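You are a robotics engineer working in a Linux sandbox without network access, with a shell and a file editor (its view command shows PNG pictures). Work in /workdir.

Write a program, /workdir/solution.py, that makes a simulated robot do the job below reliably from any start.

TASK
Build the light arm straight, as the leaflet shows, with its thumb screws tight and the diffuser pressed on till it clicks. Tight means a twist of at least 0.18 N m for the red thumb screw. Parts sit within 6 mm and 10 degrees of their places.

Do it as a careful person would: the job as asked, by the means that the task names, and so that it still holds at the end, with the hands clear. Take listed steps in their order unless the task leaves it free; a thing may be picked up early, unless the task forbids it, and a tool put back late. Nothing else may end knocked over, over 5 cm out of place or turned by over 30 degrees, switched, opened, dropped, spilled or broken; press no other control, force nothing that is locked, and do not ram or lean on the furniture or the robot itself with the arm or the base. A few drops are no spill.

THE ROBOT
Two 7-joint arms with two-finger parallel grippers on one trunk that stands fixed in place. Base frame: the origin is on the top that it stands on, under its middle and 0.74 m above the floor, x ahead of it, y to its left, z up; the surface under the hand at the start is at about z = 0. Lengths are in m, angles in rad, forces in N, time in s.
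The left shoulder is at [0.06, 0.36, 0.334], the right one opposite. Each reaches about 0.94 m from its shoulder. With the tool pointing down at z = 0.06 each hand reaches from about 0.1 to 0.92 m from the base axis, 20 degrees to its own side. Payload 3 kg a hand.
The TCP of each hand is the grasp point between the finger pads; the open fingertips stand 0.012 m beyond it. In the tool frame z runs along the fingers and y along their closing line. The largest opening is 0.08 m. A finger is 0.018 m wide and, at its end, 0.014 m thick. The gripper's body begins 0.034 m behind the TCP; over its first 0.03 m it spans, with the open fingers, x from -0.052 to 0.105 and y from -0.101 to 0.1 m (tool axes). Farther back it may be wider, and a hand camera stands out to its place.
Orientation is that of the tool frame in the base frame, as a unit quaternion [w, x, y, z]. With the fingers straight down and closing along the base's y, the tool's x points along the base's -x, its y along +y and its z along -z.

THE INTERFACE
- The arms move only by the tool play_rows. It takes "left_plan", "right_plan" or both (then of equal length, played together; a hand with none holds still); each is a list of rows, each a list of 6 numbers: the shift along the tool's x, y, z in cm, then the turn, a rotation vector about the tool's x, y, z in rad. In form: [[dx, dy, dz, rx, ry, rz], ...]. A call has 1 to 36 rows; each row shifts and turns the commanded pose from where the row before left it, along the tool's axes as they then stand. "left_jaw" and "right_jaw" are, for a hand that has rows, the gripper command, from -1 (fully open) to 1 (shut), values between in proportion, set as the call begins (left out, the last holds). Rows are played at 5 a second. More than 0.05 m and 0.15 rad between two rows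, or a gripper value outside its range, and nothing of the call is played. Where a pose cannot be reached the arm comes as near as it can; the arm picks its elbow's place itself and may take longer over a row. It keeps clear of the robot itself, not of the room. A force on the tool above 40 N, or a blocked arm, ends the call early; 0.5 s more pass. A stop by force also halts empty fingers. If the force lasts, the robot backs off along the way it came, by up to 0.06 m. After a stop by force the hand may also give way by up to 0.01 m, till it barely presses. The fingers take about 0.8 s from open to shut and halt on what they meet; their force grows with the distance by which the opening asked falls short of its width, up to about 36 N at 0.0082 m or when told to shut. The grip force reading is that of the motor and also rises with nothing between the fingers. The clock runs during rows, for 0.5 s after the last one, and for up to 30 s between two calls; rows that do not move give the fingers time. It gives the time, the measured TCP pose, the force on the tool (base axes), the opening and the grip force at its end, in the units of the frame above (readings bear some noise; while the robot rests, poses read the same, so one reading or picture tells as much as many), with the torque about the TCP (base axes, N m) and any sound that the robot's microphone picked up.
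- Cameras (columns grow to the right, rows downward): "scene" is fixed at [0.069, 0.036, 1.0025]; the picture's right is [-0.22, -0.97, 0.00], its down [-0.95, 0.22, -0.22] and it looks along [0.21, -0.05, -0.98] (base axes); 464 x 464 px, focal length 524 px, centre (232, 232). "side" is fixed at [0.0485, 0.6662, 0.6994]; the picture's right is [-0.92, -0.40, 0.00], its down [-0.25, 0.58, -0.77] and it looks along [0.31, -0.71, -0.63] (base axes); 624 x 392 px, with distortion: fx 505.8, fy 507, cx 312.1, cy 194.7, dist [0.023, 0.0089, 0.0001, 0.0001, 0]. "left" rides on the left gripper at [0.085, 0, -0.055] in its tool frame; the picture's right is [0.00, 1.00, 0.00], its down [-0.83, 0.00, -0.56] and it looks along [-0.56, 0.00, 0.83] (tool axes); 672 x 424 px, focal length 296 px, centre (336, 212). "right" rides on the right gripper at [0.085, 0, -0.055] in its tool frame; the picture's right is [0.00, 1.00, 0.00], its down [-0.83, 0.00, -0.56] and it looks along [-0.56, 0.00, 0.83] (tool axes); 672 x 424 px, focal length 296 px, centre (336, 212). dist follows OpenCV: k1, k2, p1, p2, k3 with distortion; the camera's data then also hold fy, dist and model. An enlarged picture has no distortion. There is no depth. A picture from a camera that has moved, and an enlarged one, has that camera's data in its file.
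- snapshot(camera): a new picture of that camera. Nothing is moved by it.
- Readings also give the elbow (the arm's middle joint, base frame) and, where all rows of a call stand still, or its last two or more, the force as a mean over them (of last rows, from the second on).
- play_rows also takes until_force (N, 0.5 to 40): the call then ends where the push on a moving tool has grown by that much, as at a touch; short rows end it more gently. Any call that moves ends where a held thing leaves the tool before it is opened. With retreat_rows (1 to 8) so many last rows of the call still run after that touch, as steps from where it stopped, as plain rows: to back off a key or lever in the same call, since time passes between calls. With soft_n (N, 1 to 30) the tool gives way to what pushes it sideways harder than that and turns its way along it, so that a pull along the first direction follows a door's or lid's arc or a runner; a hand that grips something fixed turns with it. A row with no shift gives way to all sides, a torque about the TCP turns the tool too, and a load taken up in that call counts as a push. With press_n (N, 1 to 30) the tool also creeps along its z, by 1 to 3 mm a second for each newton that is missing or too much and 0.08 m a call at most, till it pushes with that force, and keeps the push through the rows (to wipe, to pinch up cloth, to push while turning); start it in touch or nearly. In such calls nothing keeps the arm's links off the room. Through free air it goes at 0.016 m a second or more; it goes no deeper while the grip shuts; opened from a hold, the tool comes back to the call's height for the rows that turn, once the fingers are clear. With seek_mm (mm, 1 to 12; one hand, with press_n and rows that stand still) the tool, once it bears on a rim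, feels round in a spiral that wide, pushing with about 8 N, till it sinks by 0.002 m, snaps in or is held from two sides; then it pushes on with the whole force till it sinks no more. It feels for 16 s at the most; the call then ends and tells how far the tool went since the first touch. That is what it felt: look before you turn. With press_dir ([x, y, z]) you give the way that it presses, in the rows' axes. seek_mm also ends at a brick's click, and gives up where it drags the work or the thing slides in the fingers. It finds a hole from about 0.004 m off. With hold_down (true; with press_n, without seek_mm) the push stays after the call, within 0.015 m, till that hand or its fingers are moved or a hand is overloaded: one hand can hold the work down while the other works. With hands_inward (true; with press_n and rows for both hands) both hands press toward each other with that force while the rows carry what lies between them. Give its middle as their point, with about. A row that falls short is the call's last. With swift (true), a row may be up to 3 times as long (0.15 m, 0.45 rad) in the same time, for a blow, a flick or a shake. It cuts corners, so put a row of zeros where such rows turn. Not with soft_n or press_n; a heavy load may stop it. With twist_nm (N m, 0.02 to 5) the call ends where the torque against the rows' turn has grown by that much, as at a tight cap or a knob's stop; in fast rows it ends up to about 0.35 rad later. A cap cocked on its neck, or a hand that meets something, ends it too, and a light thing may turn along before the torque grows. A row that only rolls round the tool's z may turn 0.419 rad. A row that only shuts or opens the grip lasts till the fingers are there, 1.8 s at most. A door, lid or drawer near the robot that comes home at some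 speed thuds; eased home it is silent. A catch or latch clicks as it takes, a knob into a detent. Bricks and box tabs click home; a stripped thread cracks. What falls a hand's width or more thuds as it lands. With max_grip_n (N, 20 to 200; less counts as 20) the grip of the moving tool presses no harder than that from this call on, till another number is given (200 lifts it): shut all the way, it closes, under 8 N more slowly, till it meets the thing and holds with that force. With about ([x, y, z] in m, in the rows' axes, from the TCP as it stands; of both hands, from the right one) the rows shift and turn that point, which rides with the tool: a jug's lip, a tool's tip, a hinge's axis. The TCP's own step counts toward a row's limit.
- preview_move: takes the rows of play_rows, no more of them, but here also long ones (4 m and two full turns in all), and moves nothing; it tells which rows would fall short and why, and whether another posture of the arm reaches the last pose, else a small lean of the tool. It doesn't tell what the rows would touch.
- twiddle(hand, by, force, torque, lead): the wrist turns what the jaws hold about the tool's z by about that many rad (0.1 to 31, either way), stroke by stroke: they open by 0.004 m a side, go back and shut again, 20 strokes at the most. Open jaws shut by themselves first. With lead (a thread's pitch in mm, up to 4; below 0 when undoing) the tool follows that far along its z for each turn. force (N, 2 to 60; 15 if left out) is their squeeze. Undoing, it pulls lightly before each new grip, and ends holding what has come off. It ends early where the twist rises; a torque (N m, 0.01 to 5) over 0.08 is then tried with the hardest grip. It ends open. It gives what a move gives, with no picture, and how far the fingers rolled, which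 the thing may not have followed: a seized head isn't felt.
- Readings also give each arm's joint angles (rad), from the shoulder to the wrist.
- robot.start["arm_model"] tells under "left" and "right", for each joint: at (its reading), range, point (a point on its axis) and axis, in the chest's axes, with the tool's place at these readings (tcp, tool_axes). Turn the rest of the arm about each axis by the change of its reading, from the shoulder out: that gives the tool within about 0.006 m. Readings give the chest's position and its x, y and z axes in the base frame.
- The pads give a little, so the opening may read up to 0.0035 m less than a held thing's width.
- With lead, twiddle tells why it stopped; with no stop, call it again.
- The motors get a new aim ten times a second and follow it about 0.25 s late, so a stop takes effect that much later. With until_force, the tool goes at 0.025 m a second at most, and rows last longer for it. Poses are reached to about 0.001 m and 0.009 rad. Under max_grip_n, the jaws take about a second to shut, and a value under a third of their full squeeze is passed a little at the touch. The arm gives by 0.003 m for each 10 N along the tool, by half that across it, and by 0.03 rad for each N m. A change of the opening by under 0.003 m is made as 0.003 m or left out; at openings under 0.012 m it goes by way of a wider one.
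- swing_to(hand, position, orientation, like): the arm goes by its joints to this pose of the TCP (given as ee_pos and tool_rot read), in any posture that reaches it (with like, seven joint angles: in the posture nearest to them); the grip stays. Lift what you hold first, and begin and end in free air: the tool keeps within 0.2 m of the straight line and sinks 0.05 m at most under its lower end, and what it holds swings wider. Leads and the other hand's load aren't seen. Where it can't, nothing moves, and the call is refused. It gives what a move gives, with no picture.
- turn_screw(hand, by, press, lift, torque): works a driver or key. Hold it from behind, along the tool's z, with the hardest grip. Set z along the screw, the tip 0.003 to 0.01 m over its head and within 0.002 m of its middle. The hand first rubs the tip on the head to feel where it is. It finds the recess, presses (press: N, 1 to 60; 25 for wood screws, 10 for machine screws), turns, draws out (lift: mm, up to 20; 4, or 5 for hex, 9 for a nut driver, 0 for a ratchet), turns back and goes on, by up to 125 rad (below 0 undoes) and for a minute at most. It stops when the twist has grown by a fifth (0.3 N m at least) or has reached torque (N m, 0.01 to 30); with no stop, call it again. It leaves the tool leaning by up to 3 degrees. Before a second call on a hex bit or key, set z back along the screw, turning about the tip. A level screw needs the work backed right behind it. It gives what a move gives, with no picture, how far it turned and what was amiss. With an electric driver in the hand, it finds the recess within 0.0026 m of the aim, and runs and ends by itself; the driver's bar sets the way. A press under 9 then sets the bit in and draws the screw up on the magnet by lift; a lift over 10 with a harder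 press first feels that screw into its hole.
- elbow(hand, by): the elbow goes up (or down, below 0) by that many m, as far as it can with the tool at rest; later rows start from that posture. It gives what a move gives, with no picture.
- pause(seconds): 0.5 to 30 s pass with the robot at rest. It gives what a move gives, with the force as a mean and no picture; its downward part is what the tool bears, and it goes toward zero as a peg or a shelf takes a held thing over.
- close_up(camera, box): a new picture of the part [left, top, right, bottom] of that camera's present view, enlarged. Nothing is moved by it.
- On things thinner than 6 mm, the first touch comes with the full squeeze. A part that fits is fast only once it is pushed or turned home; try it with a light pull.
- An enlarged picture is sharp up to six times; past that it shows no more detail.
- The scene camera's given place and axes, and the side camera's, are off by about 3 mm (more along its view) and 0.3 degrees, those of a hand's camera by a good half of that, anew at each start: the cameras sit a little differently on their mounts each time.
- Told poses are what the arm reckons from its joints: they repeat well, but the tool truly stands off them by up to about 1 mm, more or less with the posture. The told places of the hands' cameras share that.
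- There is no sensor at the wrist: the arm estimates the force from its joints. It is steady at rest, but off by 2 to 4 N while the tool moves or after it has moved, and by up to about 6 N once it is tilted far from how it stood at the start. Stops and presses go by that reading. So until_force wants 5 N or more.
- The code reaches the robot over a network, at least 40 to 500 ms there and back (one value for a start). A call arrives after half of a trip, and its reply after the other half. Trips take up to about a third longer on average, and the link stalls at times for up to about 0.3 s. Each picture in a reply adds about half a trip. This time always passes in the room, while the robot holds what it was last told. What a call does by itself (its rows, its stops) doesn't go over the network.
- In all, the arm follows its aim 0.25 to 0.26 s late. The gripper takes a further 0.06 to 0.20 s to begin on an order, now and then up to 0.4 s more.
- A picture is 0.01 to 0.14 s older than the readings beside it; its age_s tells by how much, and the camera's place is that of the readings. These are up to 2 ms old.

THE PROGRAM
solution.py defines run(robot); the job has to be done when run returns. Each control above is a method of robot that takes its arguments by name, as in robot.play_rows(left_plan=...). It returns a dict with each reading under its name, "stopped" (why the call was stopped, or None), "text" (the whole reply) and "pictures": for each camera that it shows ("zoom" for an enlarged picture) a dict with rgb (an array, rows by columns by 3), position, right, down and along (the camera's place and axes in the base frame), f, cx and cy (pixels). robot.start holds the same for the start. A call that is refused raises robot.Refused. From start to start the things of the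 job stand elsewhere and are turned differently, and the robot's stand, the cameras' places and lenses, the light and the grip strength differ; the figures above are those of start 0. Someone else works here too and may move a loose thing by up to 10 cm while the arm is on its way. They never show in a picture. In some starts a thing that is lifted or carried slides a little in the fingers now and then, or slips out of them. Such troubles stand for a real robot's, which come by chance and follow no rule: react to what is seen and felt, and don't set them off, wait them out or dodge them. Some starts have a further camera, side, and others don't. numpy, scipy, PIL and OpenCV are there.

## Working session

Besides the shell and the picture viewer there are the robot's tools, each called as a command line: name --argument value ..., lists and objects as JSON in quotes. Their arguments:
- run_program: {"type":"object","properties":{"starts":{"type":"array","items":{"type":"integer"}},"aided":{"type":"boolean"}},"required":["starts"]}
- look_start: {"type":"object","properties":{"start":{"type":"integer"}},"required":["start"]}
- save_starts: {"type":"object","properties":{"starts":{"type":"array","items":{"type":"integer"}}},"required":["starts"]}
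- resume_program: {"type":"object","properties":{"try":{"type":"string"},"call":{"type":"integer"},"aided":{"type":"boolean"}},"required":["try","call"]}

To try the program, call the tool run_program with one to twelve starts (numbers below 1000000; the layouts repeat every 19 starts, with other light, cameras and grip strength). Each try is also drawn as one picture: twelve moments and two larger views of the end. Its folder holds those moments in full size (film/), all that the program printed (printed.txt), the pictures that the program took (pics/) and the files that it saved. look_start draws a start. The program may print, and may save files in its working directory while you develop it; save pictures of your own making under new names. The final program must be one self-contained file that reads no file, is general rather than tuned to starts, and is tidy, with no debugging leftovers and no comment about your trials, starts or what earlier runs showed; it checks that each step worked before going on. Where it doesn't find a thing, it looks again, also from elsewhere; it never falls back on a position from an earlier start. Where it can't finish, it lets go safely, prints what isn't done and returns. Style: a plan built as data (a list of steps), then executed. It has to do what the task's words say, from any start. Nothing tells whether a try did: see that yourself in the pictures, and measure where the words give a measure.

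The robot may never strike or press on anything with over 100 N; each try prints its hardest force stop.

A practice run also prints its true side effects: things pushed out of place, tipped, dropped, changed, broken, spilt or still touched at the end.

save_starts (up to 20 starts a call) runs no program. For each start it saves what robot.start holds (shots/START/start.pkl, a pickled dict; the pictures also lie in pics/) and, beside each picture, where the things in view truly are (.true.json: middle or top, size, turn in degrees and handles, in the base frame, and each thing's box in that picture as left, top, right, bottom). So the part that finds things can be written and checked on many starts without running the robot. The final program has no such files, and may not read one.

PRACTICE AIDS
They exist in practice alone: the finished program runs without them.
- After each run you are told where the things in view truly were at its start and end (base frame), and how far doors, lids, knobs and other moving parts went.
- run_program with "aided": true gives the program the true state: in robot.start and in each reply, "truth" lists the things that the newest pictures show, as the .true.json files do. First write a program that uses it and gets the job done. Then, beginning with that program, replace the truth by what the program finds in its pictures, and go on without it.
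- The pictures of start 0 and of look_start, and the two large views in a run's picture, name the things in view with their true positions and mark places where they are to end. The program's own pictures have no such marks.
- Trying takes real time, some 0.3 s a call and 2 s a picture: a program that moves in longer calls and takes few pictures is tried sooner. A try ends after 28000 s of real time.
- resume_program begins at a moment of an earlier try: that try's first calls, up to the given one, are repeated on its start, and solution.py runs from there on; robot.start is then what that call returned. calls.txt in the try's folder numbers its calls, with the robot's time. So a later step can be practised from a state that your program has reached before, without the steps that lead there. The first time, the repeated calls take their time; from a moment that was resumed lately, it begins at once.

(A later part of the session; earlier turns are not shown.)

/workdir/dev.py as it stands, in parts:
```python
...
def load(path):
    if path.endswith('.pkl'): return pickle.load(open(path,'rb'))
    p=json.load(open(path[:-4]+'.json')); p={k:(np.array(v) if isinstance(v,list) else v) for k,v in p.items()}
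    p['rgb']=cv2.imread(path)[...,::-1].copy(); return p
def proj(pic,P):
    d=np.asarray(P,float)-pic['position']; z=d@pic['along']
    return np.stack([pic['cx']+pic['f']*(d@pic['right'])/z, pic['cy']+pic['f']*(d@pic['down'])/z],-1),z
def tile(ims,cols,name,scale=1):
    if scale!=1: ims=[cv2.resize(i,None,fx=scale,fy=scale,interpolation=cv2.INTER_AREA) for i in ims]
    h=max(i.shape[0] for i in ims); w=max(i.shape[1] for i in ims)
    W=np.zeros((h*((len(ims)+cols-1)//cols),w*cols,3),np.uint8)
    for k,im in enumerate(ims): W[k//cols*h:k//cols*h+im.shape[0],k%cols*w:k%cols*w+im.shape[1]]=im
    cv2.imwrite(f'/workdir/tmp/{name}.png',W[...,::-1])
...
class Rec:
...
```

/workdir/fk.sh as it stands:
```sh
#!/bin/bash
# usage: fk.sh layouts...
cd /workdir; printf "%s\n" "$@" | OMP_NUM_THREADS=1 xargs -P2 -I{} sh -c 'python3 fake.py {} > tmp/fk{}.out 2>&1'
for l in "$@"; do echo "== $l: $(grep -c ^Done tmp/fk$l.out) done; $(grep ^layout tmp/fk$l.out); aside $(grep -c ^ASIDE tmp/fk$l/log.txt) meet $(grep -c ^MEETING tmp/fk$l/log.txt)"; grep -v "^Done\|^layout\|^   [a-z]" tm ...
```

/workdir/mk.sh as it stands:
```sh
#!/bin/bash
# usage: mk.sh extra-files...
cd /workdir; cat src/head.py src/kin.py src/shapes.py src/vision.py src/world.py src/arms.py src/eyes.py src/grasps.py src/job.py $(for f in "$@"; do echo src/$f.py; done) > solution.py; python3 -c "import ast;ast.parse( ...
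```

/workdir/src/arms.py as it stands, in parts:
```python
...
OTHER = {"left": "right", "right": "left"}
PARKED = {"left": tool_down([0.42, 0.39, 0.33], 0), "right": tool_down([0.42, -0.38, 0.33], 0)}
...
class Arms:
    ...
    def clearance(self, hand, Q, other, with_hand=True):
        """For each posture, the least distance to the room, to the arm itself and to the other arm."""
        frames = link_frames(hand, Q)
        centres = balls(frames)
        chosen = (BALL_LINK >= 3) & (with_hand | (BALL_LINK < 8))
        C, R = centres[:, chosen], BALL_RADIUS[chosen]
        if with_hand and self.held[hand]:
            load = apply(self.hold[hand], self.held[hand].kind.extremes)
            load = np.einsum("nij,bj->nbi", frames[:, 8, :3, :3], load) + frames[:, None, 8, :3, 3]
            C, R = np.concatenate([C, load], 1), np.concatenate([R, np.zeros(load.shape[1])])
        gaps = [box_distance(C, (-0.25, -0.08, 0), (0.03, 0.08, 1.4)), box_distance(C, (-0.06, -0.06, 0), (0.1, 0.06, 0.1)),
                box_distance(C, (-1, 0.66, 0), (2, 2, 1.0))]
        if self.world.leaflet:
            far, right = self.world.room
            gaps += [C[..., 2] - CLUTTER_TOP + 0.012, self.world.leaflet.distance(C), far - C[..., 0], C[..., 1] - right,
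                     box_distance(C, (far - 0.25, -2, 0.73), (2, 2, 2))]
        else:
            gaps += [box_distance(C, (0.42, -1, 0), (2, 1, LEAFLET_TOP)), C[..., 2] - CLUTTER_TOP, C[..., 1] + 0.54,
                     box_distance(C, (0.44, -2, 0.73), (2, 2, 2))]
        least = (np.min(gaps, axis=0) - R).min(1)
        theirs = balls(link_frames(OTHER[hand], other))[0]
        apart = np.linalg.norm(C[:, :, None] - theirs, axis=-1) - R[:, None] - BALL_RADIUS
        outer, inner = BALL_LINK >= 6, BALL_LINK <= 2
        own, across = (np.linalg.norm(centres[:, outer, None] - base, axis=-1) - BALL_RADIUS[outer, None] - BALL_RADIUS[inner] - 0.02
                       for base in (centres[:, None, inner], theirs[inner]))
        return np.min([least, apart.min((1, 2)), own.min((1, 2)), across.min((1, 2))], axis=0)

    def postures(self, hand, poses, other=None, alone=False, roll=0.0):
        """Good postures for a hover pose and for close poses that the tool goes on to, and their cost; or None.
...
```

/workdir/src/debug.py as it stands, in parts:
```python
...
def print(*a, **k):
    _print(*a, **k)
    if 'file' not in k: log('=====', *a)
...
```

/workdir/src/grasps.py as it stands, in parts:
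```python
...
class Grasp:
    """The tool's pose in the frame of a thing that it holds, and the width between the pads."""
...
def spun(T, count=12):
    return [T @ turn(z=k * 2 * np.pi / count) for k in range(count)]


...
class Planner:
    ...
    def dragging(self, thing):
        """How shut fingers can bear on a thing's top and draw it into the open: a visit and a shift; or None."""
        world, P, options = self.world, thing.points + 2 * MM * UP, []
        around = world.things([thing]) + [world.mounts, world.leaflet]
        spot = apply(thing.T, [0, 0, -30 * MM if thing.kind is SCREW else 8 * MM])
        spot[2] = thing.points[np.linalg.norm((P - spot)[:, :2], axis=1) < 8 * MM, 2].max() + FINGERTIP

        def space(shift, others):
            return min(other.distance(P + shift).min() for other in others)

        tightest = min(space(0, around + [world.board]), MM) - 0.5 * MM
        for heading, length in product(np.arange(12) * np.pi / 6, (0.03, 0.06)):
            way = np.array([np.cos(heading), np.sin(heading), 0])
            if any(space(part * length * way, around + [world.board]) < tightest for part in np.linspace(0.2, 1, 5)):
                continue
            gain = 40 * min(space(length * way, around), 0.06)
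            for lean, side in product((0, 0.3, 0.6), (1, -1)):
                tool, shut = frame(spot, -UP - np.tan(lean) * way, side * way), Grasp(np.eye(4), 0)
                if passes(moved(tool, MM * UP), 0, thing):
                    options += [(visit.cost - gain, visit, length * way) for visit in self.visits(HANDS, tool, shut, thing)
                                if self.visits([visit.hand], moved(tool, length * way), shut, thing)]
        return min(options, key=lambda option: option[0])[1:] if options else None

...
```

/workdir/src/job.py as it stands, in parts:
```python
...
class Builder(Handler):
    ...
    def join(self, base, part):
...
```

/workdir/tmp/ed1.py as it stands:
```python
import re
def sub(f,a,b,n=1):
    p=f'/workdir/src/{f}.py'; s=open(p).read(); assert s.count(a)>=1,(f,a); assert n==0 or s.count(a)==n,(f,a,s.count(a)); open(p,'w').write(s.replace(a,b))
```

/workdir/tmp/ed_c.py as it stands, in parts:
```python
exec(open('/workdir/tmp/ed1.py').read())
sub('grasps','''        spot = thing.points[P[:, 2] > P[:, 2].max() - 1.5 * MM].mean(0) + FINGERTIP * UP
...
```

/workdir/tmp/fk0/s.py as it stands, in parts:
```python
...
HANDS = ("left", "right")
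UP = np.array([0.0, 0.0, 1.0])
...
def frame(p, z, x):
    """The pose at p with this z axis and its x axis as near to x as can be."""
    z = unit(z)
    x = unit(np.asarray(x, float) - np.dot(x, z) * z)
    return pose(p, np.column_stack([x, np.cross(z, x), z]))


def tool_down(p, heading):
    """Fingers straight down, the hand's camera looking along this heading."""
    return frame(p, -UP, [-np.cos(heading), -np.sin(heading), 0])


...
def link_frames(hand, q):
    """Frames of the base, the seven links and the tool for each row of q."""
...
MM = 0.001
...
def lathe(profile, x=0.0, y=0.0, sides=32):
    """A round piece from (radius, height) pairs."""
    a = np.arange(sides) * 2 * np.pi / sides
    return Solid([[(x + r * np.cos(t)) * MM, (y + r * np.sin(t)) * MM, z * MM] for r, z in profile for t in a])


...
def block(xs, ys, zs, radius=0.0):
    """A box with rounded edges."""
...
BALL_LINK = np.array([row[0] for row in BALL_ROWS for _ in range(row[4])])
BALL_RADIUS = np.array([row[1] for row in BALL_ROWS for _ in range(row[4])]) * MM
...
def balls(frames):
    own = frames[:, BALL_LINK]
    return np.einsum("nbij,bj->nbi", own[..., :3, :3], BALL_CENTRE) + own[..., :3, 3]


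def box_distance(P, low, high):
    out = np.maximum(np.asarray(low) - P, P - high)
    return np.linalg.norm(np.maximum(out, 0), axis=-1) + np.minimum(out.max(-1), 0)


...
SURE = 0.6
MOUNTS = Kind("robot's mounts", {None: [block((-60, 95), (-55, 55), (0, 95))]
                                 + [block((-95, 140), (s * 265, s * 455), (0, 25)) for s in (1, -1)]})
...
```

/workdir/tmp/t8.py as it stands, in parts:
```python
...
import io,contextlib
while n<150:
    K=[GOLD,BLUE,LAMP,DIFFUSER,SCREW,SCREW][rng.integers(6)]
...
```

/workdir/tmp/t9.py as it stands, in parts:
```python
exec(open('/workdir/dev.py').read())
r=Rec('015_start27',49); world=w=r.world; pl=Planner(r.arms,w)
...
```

View /workdir/tmp/sv.png

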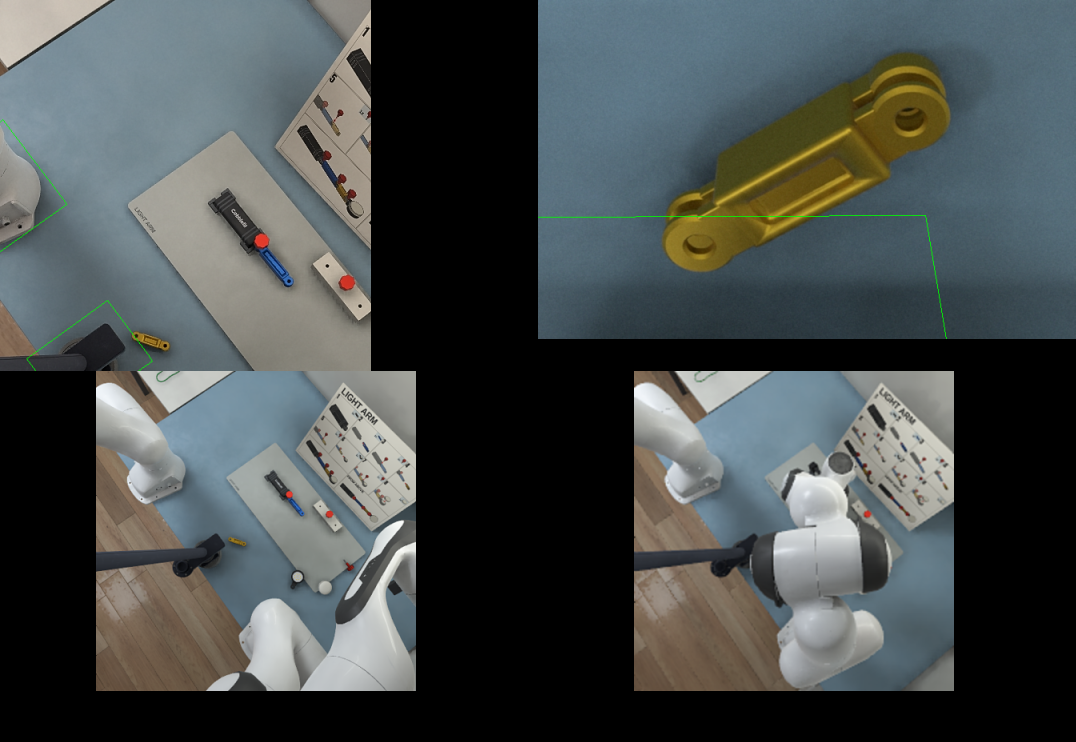

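```bash
cd /workdir && python3 - <<'EOF'
exec(open('/workdir/dev.py').read())
ims=[]
for s in range(19):
    for cam in ('side','scene'):
        f=glob.glob(f'/workdir/shots/{s}/pics/*_{cam}.png')
        if not f: continue
        p=load(f[0]); 
        if 'f' not in p: p['f']=p['fx']
        uv,z=proj(p,np.array([[0.03,0,0.04]])); u,v=uv[0]; h=0.11*p['f']/z[0]
        H,W=p['rgb'].shape[:2]
        if not(0<u<W and 0<v<H): continue
        k=200/(2*h); M=np.array([[k,0,-(u-h)*k],[0,k,-(v-h)*k]]); im=cv2.warpAffine(p['rgb'],M,(200,200),flags=cv2.INTER_CUBIC)
        for so,T in [(block((-60,95),(-55,55),(0,95)),np.eye(4))]:
            q=proj(p,so.corners)[0]@M[:,:2].T+M[:,2]; cv2.polylines(im,[cv2.convexHull(q.astype(np.float32)).astype(np.int32)],True,(0,255,0),1)
        cv2.putText(im,f'{s} {cam}',(3,14),0,0.5,(255,255,0),1); ims.append(im)
tile(ims,7,'sv')
EOF
```

```text
(no output)
```

View /workdir/tmp/sv.png

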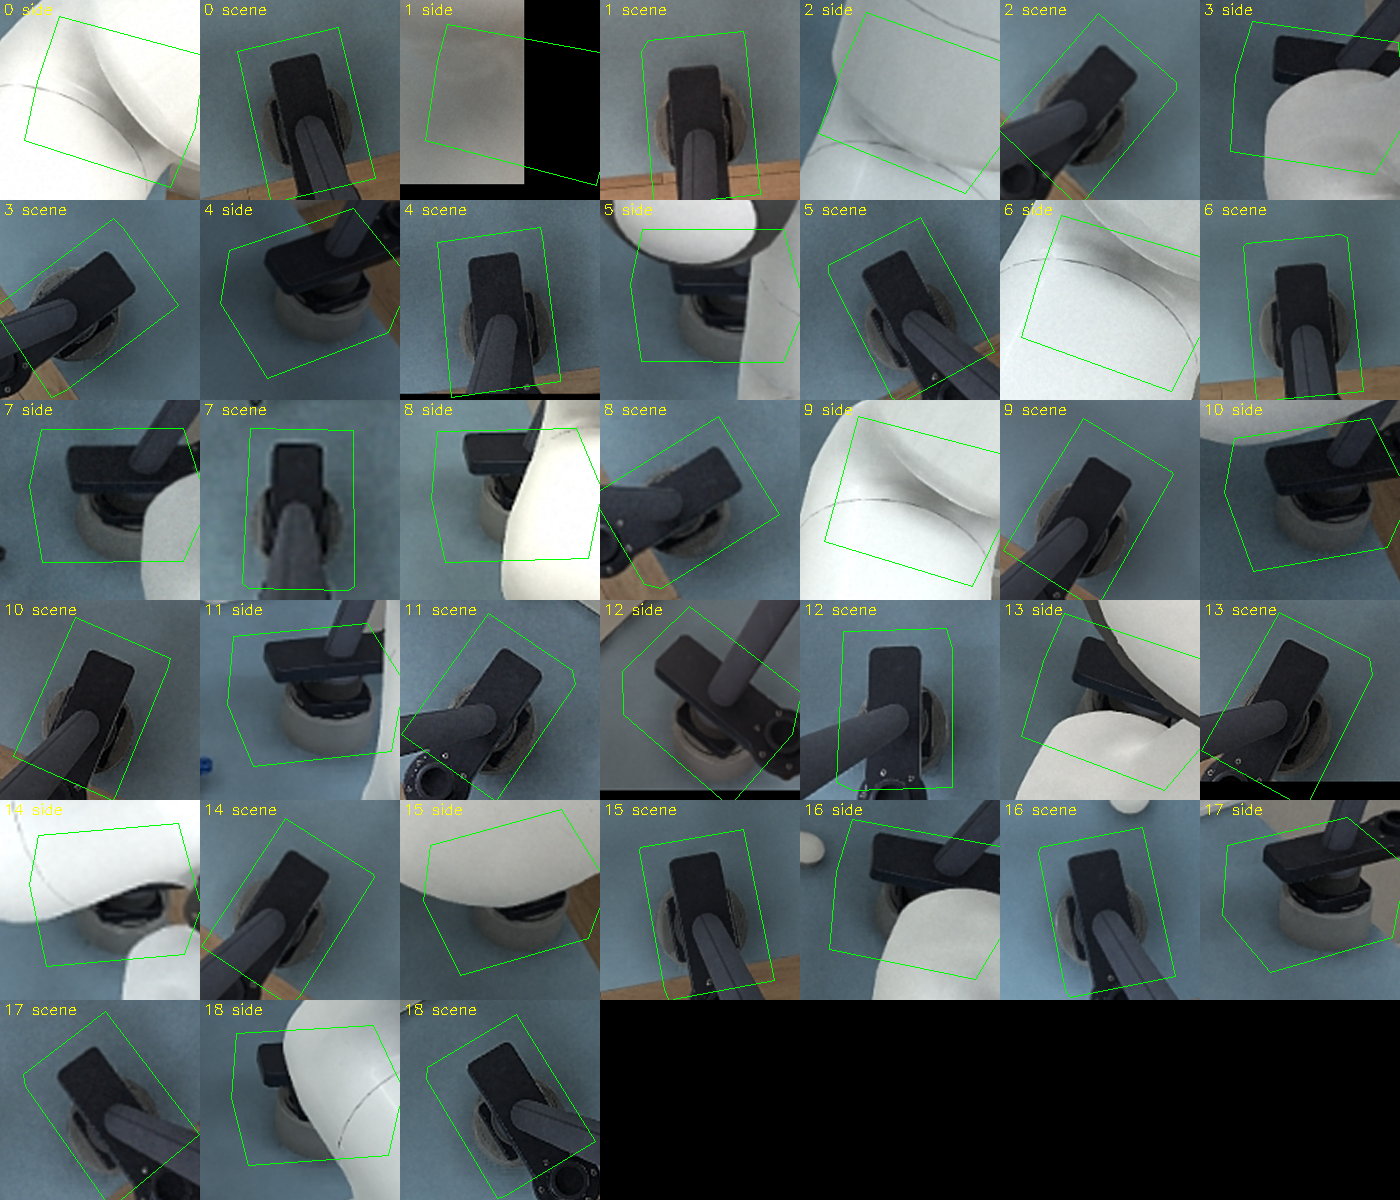

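```bash
cd /workdir && python3 - <<'EOF'
exec(open('/workdir/dev.py').read())
ims=[]
for s,cam in ((0,'scene'),(4,'side'),(7,'side'),(10,'side'),(11,'side'),(12,'side'),(17,'side'),(7,'scene'),(16,'scene'),(18,'side')):
        f=glob.glob(f'/workdir/shots/{s}/pics/*_{cam}.png')
        p=load(f[0]); 
        if 'f' not in p: p['f']=p['fx']
        uv,z=proj(p,np.array([[0.02,0,0.04]])); u,v=uv[0]; h=0.09*p['f']/z[0]
        k=260/(2*h); M=np.array([[k,0,-(u-h)*k],[0,k,-(v-h)*k]]); im=cv2.warpAffine(p['rgb'],M,(260,260),flags=cv2.INTER_CUBIC); im=np.clip(im*1.5,0,255).astype(np.uint8)
        for so in [block((-90,72),(-28,28),(60,90)),lathe([(53,0),(53,60)])]:
            q=proj(p,so.corners)[0]@M[:,:2].T+M[:,2]; cv2.polylines(im,[cv2.convexHull(q.astype(np.float32)).astype(np.int32)],True,(0,255,0),1)
        cv2.putText(im,f'{s} {cam}',(3,14),0,0.5,(255,255,0),1); ims.append(im)
tile(ims,5,'sv')
EOF
```

```text
(no output)
```

View /workdir/tmp/sv.png

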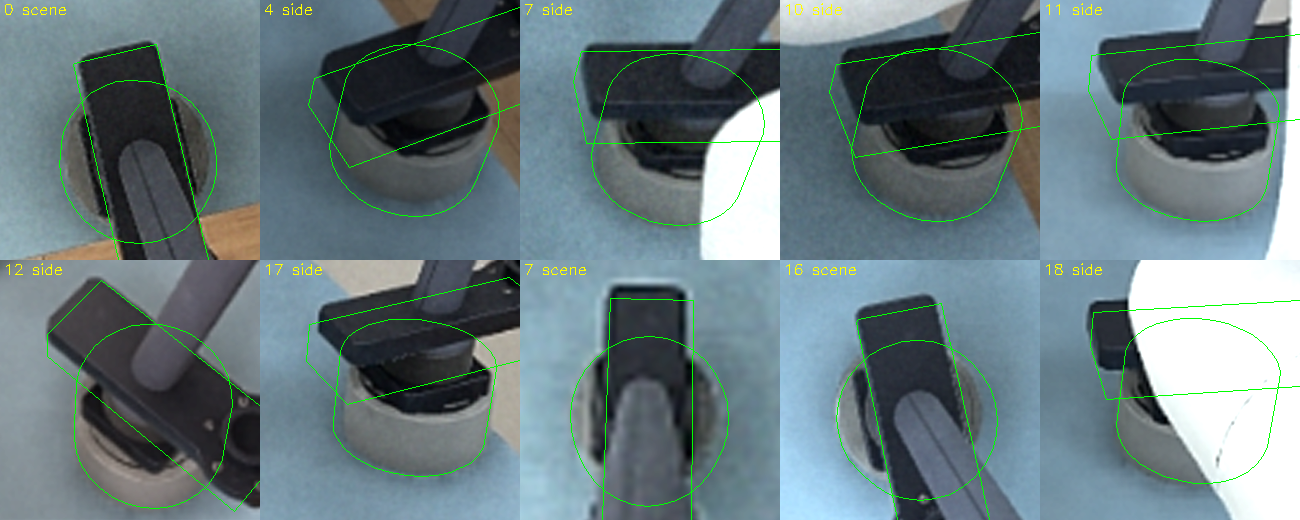

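```bash
cd /workdir && cat > tmp/ed_d.py <<'EOF'
exec(open('/workdir/tmp/ed1.py').read())
sub('world','{None: [block((-60, 95), (-55, 55), (0, 95))]','{None: [lathe([(56, 0), (56, 70)], sides=12), block((-90, 78), (-30, 30), (0, 104))]')
sub('arms','box_distance(C, (-0.06, -0.06, 0), (0.1, 0.06, 0.1))','box_distance(C, (0, -0.035, 0), (0.08, 0.035, 0.104))')
EOF
python3 tmp/ed_d.py; python3 tmp/t9.py | head -9; sed -i 's/^while n<150/while n<0/' tmp/t8.py; python3 tmp/t8.py
```

```text
short gold arm [114. -25.  34.] 0.0005
    0 P-20 -- | P-24 -- | P -5 -- | P -0 -- | - 11 l- | - 17 lr
   30 P-14 -- | P-15 -- | P -8 -- | P -6 -- | P  5 -- | P  5 --
   60 P-33 -- | P-33 -- | P-27 -- | P-27 -- | P-21 -- | P-21 --
   90 P-29 -- | P-29 -- | P-33 -- | P-33 -- | P-32 -- | P-33 --
  270 P-29 -- | P-29 -- | P-15 -- | P-15 -- | P-10 -- | P -9 --
  300 P-12 -- | P -8 -- | P -4 -- | P -0 -- | P  6 -- | P  9 --
  330 P-20 -- | P-25 -- | P -9 -- | P -0 -- | P  6 lr | P 12 lr
short gold arm [ 399. -110.   39.] 0.0005
short gold arm [114. -26.  10.] yaw 125 pick 3.8 0.0
{'pick': 0, 'drag': 0, 'none': 0} [518.34 -82.94   0.02] yaw 3.56 up [-0.    0.01] [364.89  -6.97   8.  ] yaw -90.09 up [0. 0.]
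```

```bash
cd /workdir && cat > tmp/ed_e.py <<'EOF'
exec(open('/workdir/tmp/ed1.py').read())
sub('grasps','''            for lean, side in product((0, 0.3, 0.6), (1, -1)):
                tool, shut = frame(spot, -UP - np.tan(lean) * way, side * way), Grasp(np.eye(4), 0)
''','''            for tool in [T for lean in (0, 0.3, 0.6) for T in spun(frame(spot, -UP - np.tan(lean) * way, way), 4)]:
''')
sub('grasps','''        tightest = min(space(0, around + [world.board]), MM) - 0.5 * MM
''','''        shut, tightest = Grasp(np.eye(4), 0), min(space(0, around + [world.board]), MM) - 0.5 * MM
''')
EOF
python3 tmp/ed_e.py; ./mk.sh debug; time SLIP=0.08 MOVE=0.04 SEED=100 H=12 ./fk.sh 1 3 8 10 12 15
```

```text
2139 solution.py
== 1: 12 done; layout 1 sim 1167 s, cpu 256 s, 151 views; aside 7 meet 55
      1 --- FAKE: fell long blue arm [311.7  115.77  16.  ] yaw -132.37 up [0. 1. 0.]
      1 Trying to slide the long blue arm into the grip: no grip is found that brings the long blue arm to its place
      1 --- FAKE: fell long blue arm [383.17  43.6   25.5 ] yaw -166.74 up [ 0.  0. -1.]
      1 Trying to slide the long blue arm into the grip: the long blue arm slipped out of the right hand
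      1 --- FAKE: fell red thumb screw [ 432.94 -266.72    0.  ] yaw 24.59 up [ 0.  0. -1.]
      1 --- FAKE: fell short gold arm [379.48 -75.19  25.5 ] yaw 41.60 up [ 0.  0. -1.]
      1 Trying to slide the short gold arm into the blue one: the short gold arm slipped out of the left hand
      1 --- FAKE: fell red thumb screw [343.21 -40.88  53.  ] yaw -65.55 up [0. 0. 1.]
      1 Trying to stand the third thumb screw in its joint: the red thumb screw slipped out of the right hand
== 3: 12 done; layout 3 sim 1066 s, cpu 124 s, 122 views; aside 3 meet 29
      1 --- FAKE: fell long blue arm [270.78 306.61  16.  ] yaw -154.97 up [ 0. -1.  0.]
      1 --- FAKE: fell long blue arm [ 376.71 -246.32    0.  ] yaw 90.85 up [0. 0. 1.]
      1 --- FAKE: fell red thumb screw [291.48 -50.31  20.95] yaw 0.00 up [1. 0. 0.]
      1 Trying to stand the second thumb screw in its joint: the red thumb screw slipped out of the right hand
== 8: 12 done; layout 8 sim 987 s, cpu 96 s, 109 views; aside 1 meet 31
      1 --- FAKE: fell red thumb screw [392.33 -24.89   8.  ] yaw 15.99 up [ 0.  0. -1.]
      1 Trying to stand the first thumb screw in its joint: the red thumb screw slipped out of the left hand
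== 10: 12 done; layout 10 sim 952 s, cpu 76 s, 105 views; aside 1 meet 13
== 12: 10 done; layout 12 sim 1000 s, cpu 90 s, 128 views; aside 2 meet 35
      1 --- FAKE: fell long blue arm [354.66  37.     8.  ] yaw 75.45 up [0. 0. 1.]
      1 --- FAKE: fell long blue arm [347.95  10.74  25.5 ] yaw 66.29 up [ 0.  0. -1.]
     12 Trying to set the diffuser on the lamp: the white diffuser is no longer where it was
      1 Not done: set the diffuser on the lamp
      1 Not done: press the diffuser on till it clicks
== 15: 12 done; layout 15 sim 960 s, cpu 72 s, 104 views; aside 2 meet 19
      1 --- FAKE: fell red thumb screw [ 409.83 -151.82   23.72] yaw 20.86 up [0.951 0.    0.31 ]
      1 --- FAKE: fell red thumb screw [ 260.15 -172.91   23.72] yaw 89.54 up [0.951 0.    0.31 ]
real	6m13.467s
user	10m22.916s
sys	0m3.864s
```

```bash
cd /workdir && grep -n "diffuser" tmp/fk12/log.txt | cut -c1-200 | tail -22; grep -n "PICKING\|ASIDE\|MEETING\|=====\|FETCHED" tmp/fk1/log.txt | grep -v "MEETING" | cut -c1-220 | head -24
```

```text
725:SURVEYED diffuser [ 135. -217.    8.] [0.3s cpu]
726:INSPECT white diffuser [ 135.17 -217.06    0.02] yaw 2.75 up [-0.  0.  1.]
727:===== Trying to set the diffuser on the lamp: the white diffuser is no longer where it was
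733:     identify white diffuser 1.00 [ 135.17 -217.06    0.02] yaw 2.75 up [-0.  0.  1.]
734:SURVEYED diffuser [ 135. -217.    8.] [0.3s cpu]
735:INSPECT white diffuser [ 135.17 -217.06    0.02] yaw 2.75 up [-0.  0.  1.]
736:===== Trying to set the diffuser on the lamp: the white diffuser is no longer where it was
742:     identify white diffuser 1.00 [ 135.17 -217.06    0.02] yaw 2.75 up [-0.  0.  1.]
743:SURVEYED diffuser [ 135. -217.    8.] [0.3s cpu]
744:INSPECT white diffuser [ 135.17 -217.06    0.02] yaw 2.75 up [-0.  0.  1.]
745:===== Trying to set the diffuser on the lamp: the white diffuser is no longer where it was
751:     identify white diffuser 1.00 [ 135.17 -217.06    0.02] yaw 2.75 up [-0.  0.  1.]
752:SURVEYED diffuser [ 135. -217.    8.] [0.3s cpu]
753:INSPECT white diffuser [ 135.17 -217.06    0.02] yaw 2.75 up [-0.  0.  1.]
754:===== Trying to set the diffuser on the lamp: the white diffuser is no longer where it was
760:     identify white diffuser 1.00 [ 135.17 -217.06    0.02] yaw 2.75 up [-0.  0.  1.]
761:SURVEYED diffuser [ 135. -217.    8.] [0.3s cpu]
762:INSPECT white diffuser [ 135.17 -217.06    0.02] yaw 2.75 up [-0.  0.  1.]
763:===== Trying to set the diffuser on the lamp: the white diffuser is no longer where it was
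764:===== Not done: set the diffuser on the lamp
765:===== Not done: press the diffuser on till it clicks
773:=====    white diffuser [ 260.5 -180.    -8. ] yaw -25.00 up [0. 0. 1.]
19:===== Done: find the board and the hand grip
46:PICKING long blue arm goal: right tool [265.   77.   22.8] z [ 0. -0. -1.] y [ 0.67  0.74 -0.  ] lean 0 open 29 cost 0.63 | grasp [ 0.   0.  14.8] z [ 0.  0. -1.] w 15.4 [0.4s cpu]
47:===== --- FAKE: fell long blue arm [311.7  115.77  16.  ] yaw -132.37 up [0. 1. 0.]
57:PICKING long blue arm goal: right tool [298.9 114.9  23.2] z [-0.  0. -1.] y [-0.74  0.67  0.  ] lean 0 open 32 cost 0.42 | grasp [0.  7.  8.7] z [-0. -1.  0.] w 17.5 [22.3s cpu]
70:ASIDE right tool [285.2 140.7  23.2] z [-0.03  0.02 -1.  ] y [-1.   -0.    0.03] lean 2 open 32 cost 0.51 | grasp [-9.3  7.2  9. ] z [ 0.02 -1.   -0.03] w 18.5 [0.4s cpu]
85:PICKING long blue arm goal: right tool [285.  150.2  23. ] z [ 0. -0. -1.] y [-1. -0. -0.] lean 0 open 32 cost 0.41 | grasp [0.  7.  8.7] z [-0. -1.  0.] w 17.5 [19.0s cpu]
98:ASIDE right tool [285. 150.  23.] z [-0. -0. -1.] y [-0.71 -0.71  0.  ] lean 0 open 32 cost 0.42 | grasp [-0.   7.   8.7] z [ 0. -1.  0.] w 18.0 [0.4s cpu]
113:PICKING long blue arm goal: right tool [285. 150.  23.] z [ 0.  0. -1.] y [-0.71 -0.71 -0.  ] lean 0 open 32 cost 0.41 | grasp [0.  7.  8.7] z [-0. -1.  0.] w 17.5 [15.3s cpu]
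126:ASIDE right tool [285. 150.  23.] z [-0. -0. -1.] y [-1. -0.  0.] lean 0 open 32 cost 0.41 | grasp [-0.   7.   8.7] z [ 0. -1.  0.] w 18.0 [0.4s cpu]
141:PICKING long blue arm goal: right tool [285.1 150.   23. ] z [ 0. -0. -1.] y [-1.  0. -0.] lean 0 open 32 cost 0.41 | grasp [0.  7.  8.7] z [-0. -1.  0.] w 17.5 [19.2s cpu]
154:ASIDE right tool [285.  150.   23.1] z [-0. -0. -1.] y [-0.71 -0.71  0.  ] lean 0 open 32 cost 0.40 | grasp [0.  7.1 8.7] z [ 0. -1.  0.] w 18.0 [0.4s cpu]
169:PICKING long blue arm goal: right tool [285.1 150.1  23. ] z [ 0.  0. -1.] y [-0.71 -0.71 -0.  ] lean 0 open 32 cost 0.41 | grasp [0.  7.  8.7] z [-0. -1.  0.] w 17.5 [15.5s cpu]
182:===== Trying to slide the long blue arm into the grip: no grip is found that brings the long blue arm to its place
205:ASIDE right tool [285. 150.  23.] z [ 0.  0. -1.] y [ 0.71 -0.71  0.  ] lean 0 open 32 cost 0.44 | grasp [0.  7.  8.7] z [ 0. -1.  0.] w 18.0 [0.4s cpu]
206:===== --- FAKE: fell long blue arm [383.17  43.6   25.5 ] yaw -166.74 up [ 0.  0. -1.]
208:===== Trying to slide the long blue arm into the grip: the long blue arm slipped out of the right hand
250:PICKING long blue arm goal: left tool [383.2  43.7  22.8] z [-0. -0. -1.] y [-0.23  0.97  0.  ] lean 0 open 29 cost 0.57 | grasp [0.  0.  2.8] z [-0.  0.  1.] w 15.4 [4.5s cpu]
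285:FETCHED right tool [364.9  50.4  22.7] z [ 0. -0. -1.] y [1. 0. 0.] lean 0 open 30 cost 0.97 | grasp [-21.9  -0.   14.7] z [ 0.  0. -1.] w 15.9 [6.1s cpu]
327:===== Done: slide the long blue arm into the grip
353:PICKING red thumb screw goal: left tool [384.  -64.2  39.6] z [ 0.  0. -1.] y [-0.38 -0.93 -0.  ] lean 0 open 26 cost 0.31 | grasp [18.5  0.  -6. ] z [-1. -0.  0.] w 12.0 [4.5s cpu]
366:ASIDE left tool [286.8  13.1  39.4] z [ 0.   0.1 -1. ] y [ 1. -0.  0.] lean 6 open 26 cost 0.33 | grasp [18.6  0.2 -5.7] z [-1.   -0.01  0.  ] w 11.9 [0.6s cpu]
386:PICKING red thumb screw goal: right tool [267.9  14.8  25. ] z [ 0.17 -0.   -0.98] y [-0. -1. -0.] lean 10 open 24 cost 0.54 | grasp [  3.9  -0.4 -24.7] z [-0.98  0.1   0.17] w 10.0 [3.0s cpu]
418:===== --- FAKE: fell red thumb screw [ 432.94 -266.72    0.  ] yaw 24.59 up [ 0.  0. -1.]
423:FETCHED left tool [365.   93.6  59.9] z [ 0. -0. -1.] y [0.91 0.41 0.  ] lean 0 open 40 cost 0.32 | grasp [-0.1 -0.   1.1] z [ 0.  0. -1.] w 26.3 [12.3s cpu]
```

```bash
cd /workdir && sed -n '/^INSPECT white diffuser/,+6p' tmp/fk12/log.txt | head -30 | cut -c1-200; cat > tmp/t10.py <<'EOF'
exec(open('/workdir/dev.py').read())
r=Rec('015_start27',47); w=r.world; A=r.arms; w.loose=[]
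for y in np.arange(0.44,-0.45,-0.04):
    row=''
    for x in np.arange(0.10,0.31,0.02):
        n={h:sum(bool(A.postures(h,[tool_down([x,y,0.115],a),tool_down([x,y,0.015],a)],alone=True)) for a in np.arange(12)*np.pi/6) for h in HANDS}
        row+=' %2d/%-2d'%(n['left'],n['right'])
    print('%5.2f'%y,row)
EOF
python3 tmp/t10.py
```

```text
INSPECT white diffuser [ 135.17 -217.06    0.02] yaw 2.75 up [-0.  0.  1.]
===== Trying to set the diffuser on the lamp: the white diffuser is no longer where it was
SURVEY
   989.7 pause right {'seconds': 0.5} -> [ 420. -380.  330.] F[0, 0, 0] w 0.0398 gf 0  (0.0s)
  view 107 scene f 850
   990.2 pause right {'seconds': 0.5} -> [ 420. -380.  330.] F[0, 0, 0] w 0.0398 gf 0  (0.0s)
  view 108 scene f 827
INSPECT white diffuser [ 135.17 -217.06    0.02] yaw 2.75 up [-0.  0.  1.]
===== Trying to set the diffuser on the lamp: the white diffuser is no longer where it was
SURVEY
   990.7 pause right {'seconds': 0.5} -> [ 420. -380.  330.] F[0, 0, 0] w 0.0398 gf 0  (0.0s)
  view 109 scene f 850
   991.2 pause right {'seconds': 0.5} -> [ 420. -380.  330.] F[0, 0, 0] w 0.0398 gf 0  (0.0s)
  view 110 scene f 827
INSPECT white diffuser [ 135.17 -217.06    0.02] yaw 2.75 up [-0.  0.  1.]
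===== Trying to set the diffuser on the lamp: the white diffuser is no longer where it was
SURVEY
   991.7 pause right {'seconds': 0.5} -> [ 420. -380.  330.] F[0, 0, 0] w 0.0398 gf 0  (0.0s)
  view 111 scene f 850
   992.2 pause right {'seconds': 0.5} -> [ 420. -380.  330.] F[0, 0, 0] w 0.0398 gf 0  (0.0s)
  view 112 scene f 827
INSPECT white diffuser [ 135.17 -217.06    0.02] yaw 2.75 up [-0.  0.  1.]
===== Trying to set the diffuser on the lamp: the white diffuser is no longer where it was
SURVEY
   992.7 pause right {'seconds': 0.5} -> [ 420. -380.  330.] F[0, 0, 0] w 0.0398 gf 0  (0.0s)
  view 113 scene f 850
   993.2 pause right {'seconds': 0.5} -> [ 420. -380.  330.] F[0, 0, 0] w 0.0398 gf 0  (0.0s)
  view 114 scene f 827
INSPECT white diffuser [ 135.17 -217.06    0.02] yaw 2.75 up [-0.  0.  1.]
===== Trying to set the diffuser on the lamp: the white diffuser is no longer where it was
 0.44   0/0   0/0   0/0   0/0   0/0   0/0   0/0   0/0   0/0   0/0   0/0 
 0.40   0/0   0/0   0/0   0/0   0/0   0/0   0/0   0/0   0/0   0/0   0/0 
 0.36   0/0   0/0   0/0   0/0   0/0   0/0   0/0   0/1   0/0   0/0   0/0 
 0.32   0/0   0/0   0/0   0/0   0/0   0/0   0/0   0/3   0/6   0/11  0/0 
 0.28   0/0   0/0   0/0   0/0   0/0   0/0   0/3   0/6   0/9   0/12  0/12
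 0.24   0/0   0/0   0/0   0/0   0/0   0/3   0/6   0/9   0/11  0/12  0/12
 0.20   0/0   0/0   0/0   0/0   0/6   0/6   0/11  0/11  0/11  0/12  0/12
 0.16   0/0   0/0   0/7   0/9   0/11  0/11  0/11  0/12  0/12  0/12  0/12
 0.12   0/4   0/6   0/9   0/10  0/11  0/11  0/11  0/12  0/12  0/12 11/12
 0.08   0/0   0/5   0/7   0/9   0/11  0/11  0/12  0/12 11/12 11/12 11/12
 0.04   0/0   0/0   0/6   8/8   0/9   9/12 11/12 10/12 10/12 10/12 12/12
 0.00   0/0   0/0   0/0   0/0   0/0   0/0  11/11 11/11 11/11 12/12 12/12
-0.04   0/0   0/0   6/0   8/8   9/0  12/9  12/11 12/10 12/10 12/10 12/12
-0.08   0/0   5/0   7/0   9/0  11/0  11/0  12/0  12/0  12/11 12/11 12/11
-0.12   4/0   6/0   9/0  10/0  11/0  11/0  11/0  12/0  12/0  12/0  12/11
-0.16   0/0   5/0   7/0   9/0  11/0  11/0  11/0  12/0  12/0  12/0  12/0 
-0.20   0/0   0/0   0/0   0/0   6/0   6/0  11/0  11/0  11/0  12/0  12/0 
-0.24   0/0   0/0   0/0   0/0   0/0   3/0   6/0   9/0  11/0  12/0  12/0 
-0.28   0/0   0/0   0/0   0/0   0/0   0/0   3/0   6/0   9/0  12/0  12/0 
-0.32   0/0   0/0   0/0   0/0   0/0   0/0   0/0   3/0   6/0   0/0   0/0 
-0.36   0/0   0/0   0/0   0/0   0/0   0/0   0/0   3/0   0/0   0/0   0/0 
-0.40   0/0   0/0   0/0   0/0   0/0   0/0   0/0   0/0   0/0   0/0   0/0 
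-0.44   0/0   0/0   0/0   0/0   0/0   0/0   0/0   0/0   0/0   0/0   0/0 
```

```bash
cd /workdir && python3 - <<'EOF'
import glob,json,numpy as np,pickle
for s in range(19):
    o=[]
    for cam in ('scene','side'):
        f=glob.glob(f'shots/{s}/pics/*_{cam}.json')
        if f: o.append(cam+str(np.round(json.load(open(f[0]))['position'],2)))
    st=pickle.load(open(f'shots/{s}/start.pkl','rb'))
    tr={}
    for f in glob.glob(f'shots/{s}/pics/*.true.json'):
        for t in json.load(open(f))['things']: tr[(t['name'],tuple(t['centre']))]=t
    ex=[(n.split()[1][:4],int(c[0]*1e3),int(c[1]*1e3)) for (n,c) in tr if n.split()[-1] in ('arm','lamp','screw','diffuser') and (abs(c[1])>0.24 or c[0]<0.2)]
    print(s,*o,'L',np.round(st['left_ee_pos'],2),'R',np.round(st['right_ee_pos'],2),ex)
EOF
cat > tmp/t10.py <<'EOF'
import sys; exec(open('/workdir/dev.py').read())
x0,y0,z0=map(float,sys.argv[1:4]); PARKED['right']=tool_down([x0,-y0,z0],0); PARKED['left']=tool_down([x0,y0,z0],0)
r=Rec('015_start27',47); w=r.world; A=r.arms; w.loose=[]
print(A.parked['right'], A.clearance('right',A.parked['right'][None],A.parked['left']), link_frames('right',A.parked['right'])[0,:,:3,3].round(2).tolist())
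print('     ',''.join('%6.2f'%x for x in np.arange(0.14,0.45,0.03)))
for y in np.arange(-0.16,-0.45,-0.04):
    row=''
    for x in np.arange(0.14,0.45,0.03):
        n={h:sum(bool(A.postures(h,[tool_down([x,y,0.115],a),tool_down([x,y,0.015],a)],alone=True)) for a in np.arange(12)*np.pi/6) for h in HANDS}
        row+=' %2d/%-2d'%(n['left'],n['right'])
    print('%5.2f'%y,row)
EOF
python3 tmp/t10.py 0.42 0.38 0.33 & python3 tmp/t10.py 0.33 0.40 0.56 > tmp/o2; wait; cat tmp/o2
```

```text
0 scene[0.07 0.04 1.  ] side[0.05 0.67 0.7 ] L [0.45 0.31 0.35] R [ 0.66 -0.16  0.28] []
1 scene[ 0.21 -0.03  1.02] side[0.07 0.71 0.4 ] L [0.58 0.16 0.33] R [ 0.58 -0.26  0.34] [('thum', 447, -300)]
2 scene[ 0.03 -0.12  1.02] side[0.13 0.67 0.75] L [0.62 0.28 0.31] R [ 0.55 -0.23  0.27] [('blue', 232, 262)]
3 scene[ 0.12 -0.09  1.  ] side[0.23 0.67 0.85] L [0.51 0.44 0.25] R [ 0.54 -0.04  0.29] [('blue', 274, 310)]
4 scene[-0.02 -0.07  0.98] side[0.43 0.43 0.77] L [0.52 0.1  0.33] R [ 0.45 -0.4   0.29] [('thum', 455, -320), ('diff', 241, -336)]
5 scene[0.02 0.09 1.  ] side[0.34 0.81 1.04] L [0.62 0.19 0.28] R [ 0.47 -0.23  0.29] [('diff', 502, -309)]
6 scene[0.13 0.02 1.  ] side[0.08 0.67 0.65] L [0.53 0.27 0.32] R [ 0.53 -0.13  0.29] []
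7 scene[-0.1   0.    0.89] side[0.31 0.66 0.84] L [0.56 0.33 0.36] R [ 0.53 -0.17  0.29] [('lamp', 172, 46), ('thum', 408, -286), ('diff', 304, -250)]
8 scene[ 0.09 -0.2   1.06] side[0.3  0.96 0.83] L [0.54 0.09 0.3 ] R [ 0.5  -0.45  0.25] [('lamp', 200, -262), ('thum', 382, -330), ('diff', 265, -345)]
9 scene[ 0.08 -0.08  1.05] side[0.1  0.73 0.74] L [0.54 0.38 0.34] R [ 0.6  -0.11  0.29] [('diff', 301, -250)]
10 scene[-0.03 -0.06  1.02] side[0.37 0.54 0.84] L [0.53 0.24 0.27] R [ 0.47 -0.27  0.3 ] [('blue', 135, 186)]
11 scene[-0.06 -0.21  1.33] side[0.4  0.93 0.8 ] L [0.58 0.11 0.32] R [ 0.49 -0.35  0.32] [('blue', 194, 70), ('lamp', 254, -270), ('thum', 159, -192)]
12 scene[-0.14 -0.12  1.  ] side[-0.31  0.47  1.13] L [0.48 0.1  0.36] R [ 0.47 -0.42  0.33] [('lamp', 269, -296), ('thum', 338, -323), ('diff', 135, -217)]
13 scene[-0.04 -0.16  0.96] side[0.15 0.54 0.78] L [0.5  0.19 0.29] R [ 0.51 -0.22  0.33] [('thum', 517, -247), ('diff', 383, -246)]
14 scene[ 0.08 -0.08  1.02] side[0.41 0.92 1.49] L [0.49 0.28 0.27] R [ 0.59 -0.2   0.36] [('blue', 235, 267), ('thum', 458, -301)]
15 scene[0.06 0.08 1.05] side[0.42 0.58 0.9 ] L [0.58 0.35 0.35] R [ 0.55 -0.08  0.33] []
16 scene[0.03 0.09 1.05] side[0.21 0.63 0.84] L [0.47 0.3  0.29] R [ 0.63 -0.19  0.31] [('thum', 141, -238), ('diff', 136, -66)]
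17 scene[-0.02  0.11  1.02] side[0.52 0.7  0.62] L [0.57 0.19 0.32] R [ 0.57 -0.19  0.33] [('blue', 300, 259), ('lamp', 158, -255), ('thum', 195, -171)]
18 scene[-0.03  0.14  1.08] side[0.28 0.81 0.76] L [0.5  0.45 0.27] R [ 0.48 -0.02  0.27] [('blue', 189, 220), ('lamp', 170, 125), ('thum', 345, -248), ('diff', 162, -157)]
[-0.0383 -0.5848 -0.016   2.6405 -0.01    1.0858 -0.047 ] [0.1158] [[0.06, -0.36, 0.0], [0.06, -0.36, 0.33], [0.06, -0.36, 0.33], [-0.11, -0.35, 0.6], [-0.05, -0.36, 0.64], [0.33, -0.38, 0.54], [0.33, -0.38, 0.54], [0.42, -0.38, 0.54], [0.42, -0.38, 0.33]]
        0.14  0.17  0.20  0.23  0.26  0.29  0.32  0.35  0.38  0.41  0.44
-0.16   7/0  11/0  11/0  11/0  12/0  12/0  12/0  12/11 12/10 12/12 12/12
-0.20   0/0   0/0   6/0  11/0  11/0  12/0  12/0  12/0  11/11 12/10 12/12
-0.24   0/0   0/0   3/0   8/0  11/0  12/0  12/0  12/0   0/11  0/11  0/11
-0.28   0/0   0/0   0/0   3/0   9/0  12/0  12/0   0/0   0/0   0/11  0/11
-0.32   0/0   0/0   0/0   2/0   6/0   0/0   0/0   0/0   0/0   0/11  0/10
-0.36   0/0   0/0   0/0   0/0   0/0   0/0   0/0   0/0   0/0   0/12  0/10
-0.40   0/0   0/0   0/0   0/0   0/0   0/0   0/0   0/0   0/0   0/11  0/10
-0.44   0/0   0/0   0/0   0/0   0/0   0/0   0/0   0/0   0/0   0/11  0/11
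[-0.0756 -0.8217 -0.0378  2.1912 -0.0282  1.7717 -0.107 ] [0.1148] [[0.06, -0.36, 0.0], [0.06, -0.36, 0.33], [0.06, -0.36, 0.33], [-0.17, -0.34, 0.55], [-0.12, -0.35, 0.61], [0.24, -0.39, 0.77], [0.24, -0.39, 0.77], [0.33, -0.4, 0.77], [0.33, -0.4, 0.56]]
        0.14  0.17  0.20  0.23  0.26  0.29  0.32  0.35  0.38  0.41  0.44
-0.16   7/0  11/0  11/0  11/0  12/0  12/0  12/0  12/11 12/10 12/12 12/12
-0.20   0/0   0/0   6/0  11/0  11/0  12/0  12/0  12/0  11/11 12/10 12/12
-0.24   0/0   0/0   3/0   8/0  11/0  12/0  12/0  12/0  11/11 11/11 12/11
-0.28   0/0   0/0   0/0   3/0   9/0  12/0  12/0  11/0  11/0  11/11 12/11
-0.32   0/0   0/0   0/0   2/0   6/0  12/0  11/0  11/0  11/0  11/11 12/10
-0.36   0/0   0/0   0/0   0/0   3/0  11/0  11/0  11/0  11/0   0/12  0/10
-0.40   0/0   0/0   0/0   0/0   5/0  11/0   0/0   0/0   0/0   0/11  0/10
-0.44   0/0   0/0   0/0   0/0   0/0   0/0   0/0   0/0   0/0   0/11  0/11
```

```bash
cd /workdir && grep -n "INSPECT white" -A16 runs/015_start31/log.txt | grep -v pause | cut -c1-220 | head -24; cat > tmp/t11.py <<'EOF'
# least distance (my ball model) between a moving arm's outer links and the other arm's base links, over all poses reached in real runs
import re; exec(open('/workdir/dev.py').read())
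rows=[]
for run in sorted(glob.glob('/workdir/runs/01[345]*')):
    for f in sorted(glob.glob(run+'/v*.pkl')):
        d=pickle.load(open(f,'rb'))['reading']
        B={h:balls(link_frames(h,np.array(d[h+'_joint angles'])))[0] for h in HANDS}
        for h in HANDS:
            o,i=np.where(BALL_LINK>=5)[0],np.where(BALL_LINK<=2)[0]
            D=np.linalg.norm(B[h][o,None]-B[OTHER[h]][i],axis=-1)-BALL_RADIUS[o,None]-BALL_RADIUS[i]
            a,b=np.unravel_index(D.argmin(),D.shape)
            rows.append((D.min(),f[14:],h,BALL_LINK[o[a]],BALL_LINK[i[b]],np.round(d[h+'_ee_pos'],3)))
for r in sorted(rows,key=lambda r:r[0])[:12]: print('%.1f'%(r[0]*1000),*r[1:])
EOF
python3 tmp/t11.py
```

```text
707:INSPECT white diffuser [ 132.16 -217.11    4.97] yaw 2.05 up [-0.146  0.167  0.975]
708-  1172.3 swing_to left {} -> [ 337.9 -116.9  170.1] F[0.6, -0.9, 0.1] w 0.0381 gf 0 q[ 0.8   0.28  0.26  2.15 -0.22  0.8  -1.26] (1.7s)
709-  1173.8 swing_to left {} -> [ 173.1 -218.   119.8] F[0.3, -0.3, 0.0] w 0.0381 gf 0 q[ 1.05  0.45  0.32  2.07 -0.24  0.65 -1.6 ] (0.8s)
711-  view 110 left f 1143
712-     identify white diffuser 0.76 [ 135.2  -215.96    2.61] yaw -2.38 up [0.182 0.009 0.983]
713-INSPECTED [0.5s cpu]
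714-PICKING white diffuser goal: left tool [ 135.4 -214.2   18.4] z [-0.12 -0.17 -0.98] y [ 0.5  -0.86  0.09] lean 12 open 62 cost 1.48 | grasp [ 3.   1.9 15.5] z [-0.29 -0.19 -0.94] w 48.0 [1.2s cpu]
715-  1179.2 swing_to left {} -> [ 229.  -241.9  150.6] F[0.9, -1.2, -0.7] w 0.0381 gf 0 q[ 0.67  0.49  0.61  2.1  -0.4   0.42 -1.13] (2.1s)
716-  1180.4 swing_to left {} -> [ 130.5 -206.6  114.9] F[2.1, -1.5, -1.7] w 0.0381 gf 0 q[ 0.6   0.53  0.78  2.23 -0.52  0.42 -0.87] (0.7s)
717-  1182.1 play_rows left {'left_plan': 1, 'left_jaw': -0.55} -> [ 130.5 -206.7  114.8] F[1.9, -1.7, -1.3] w 0.0621 gf 0  (0.7s)
719-  view 111 left f 1296
720-REFIT True white diffuser share 0.94 (6) [ 134.37 -215.92    0.17] yaw -2.33 up [0.006 0.    1.   ] moved [ 0.61  0.06 -2.3 ] 10.2deg [0.2s cpu]
721-  1185.0 play_rows left {'left_plan': 2} -> [ 137.1 -214.3  114.8] F[-0.1, -1.1, -0.4] w 0.0621 gf 0  (0.8s)
722-  1189.6 play_rows left {'left_plan': 4, 'until_force': 10} -> [ 136.5 -214.5   15.3] F[0.4, -1.9, 0.0] w 0.0621 gf 0  (2.8s)
723-  1190.8 play_rows left {'left_plan': 2} -> [ 136.9 -214.2   15.4] F[0.3, -1.0, 2.0] w 0.0621 gf 0  (0.7s)
13.4 015_start22/v013.pkl right 5 2 [0.274 0.308 0.115]
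13.7 015_start22/v014.pkl right 5 2 [0.273 0.308 0.115]
15.0 015_start31/v082.pkl left 5 2 [ 0.262 -0.313  0.114]
15.1 015_start31/v081.pkl left 5 2 [ 0.26  -0.311  0.115]
18.9 015_start29/v015.pkl right 8 1 [0.167 0.206 0.12 ]
19.1 015_start35/v169.pkl left 6 2 [ 0.18  -0.237  0.12 ]
22.7 015_start31/v110.pkl left 6 2 [ 0.173 -0.218  0.12 ]
34.1 015_start35/v170.pkl left 6 2 [ 0.155 -0.231  0.115]
35.5 015_start35/v171.pkl left 6 2 [ 0.156 -0.23   0.115]
37.0 015_start29/v096.pkl left 8 1 [ 0.212 -0.232  0.12 ]
37.9 015_start29/v098.pkl left 6 2 [ 0.213 -0.21   0.115]
38.4 015_start29/v097.pkl left 6 2 [ 0.212 -0.209  0.115]
```

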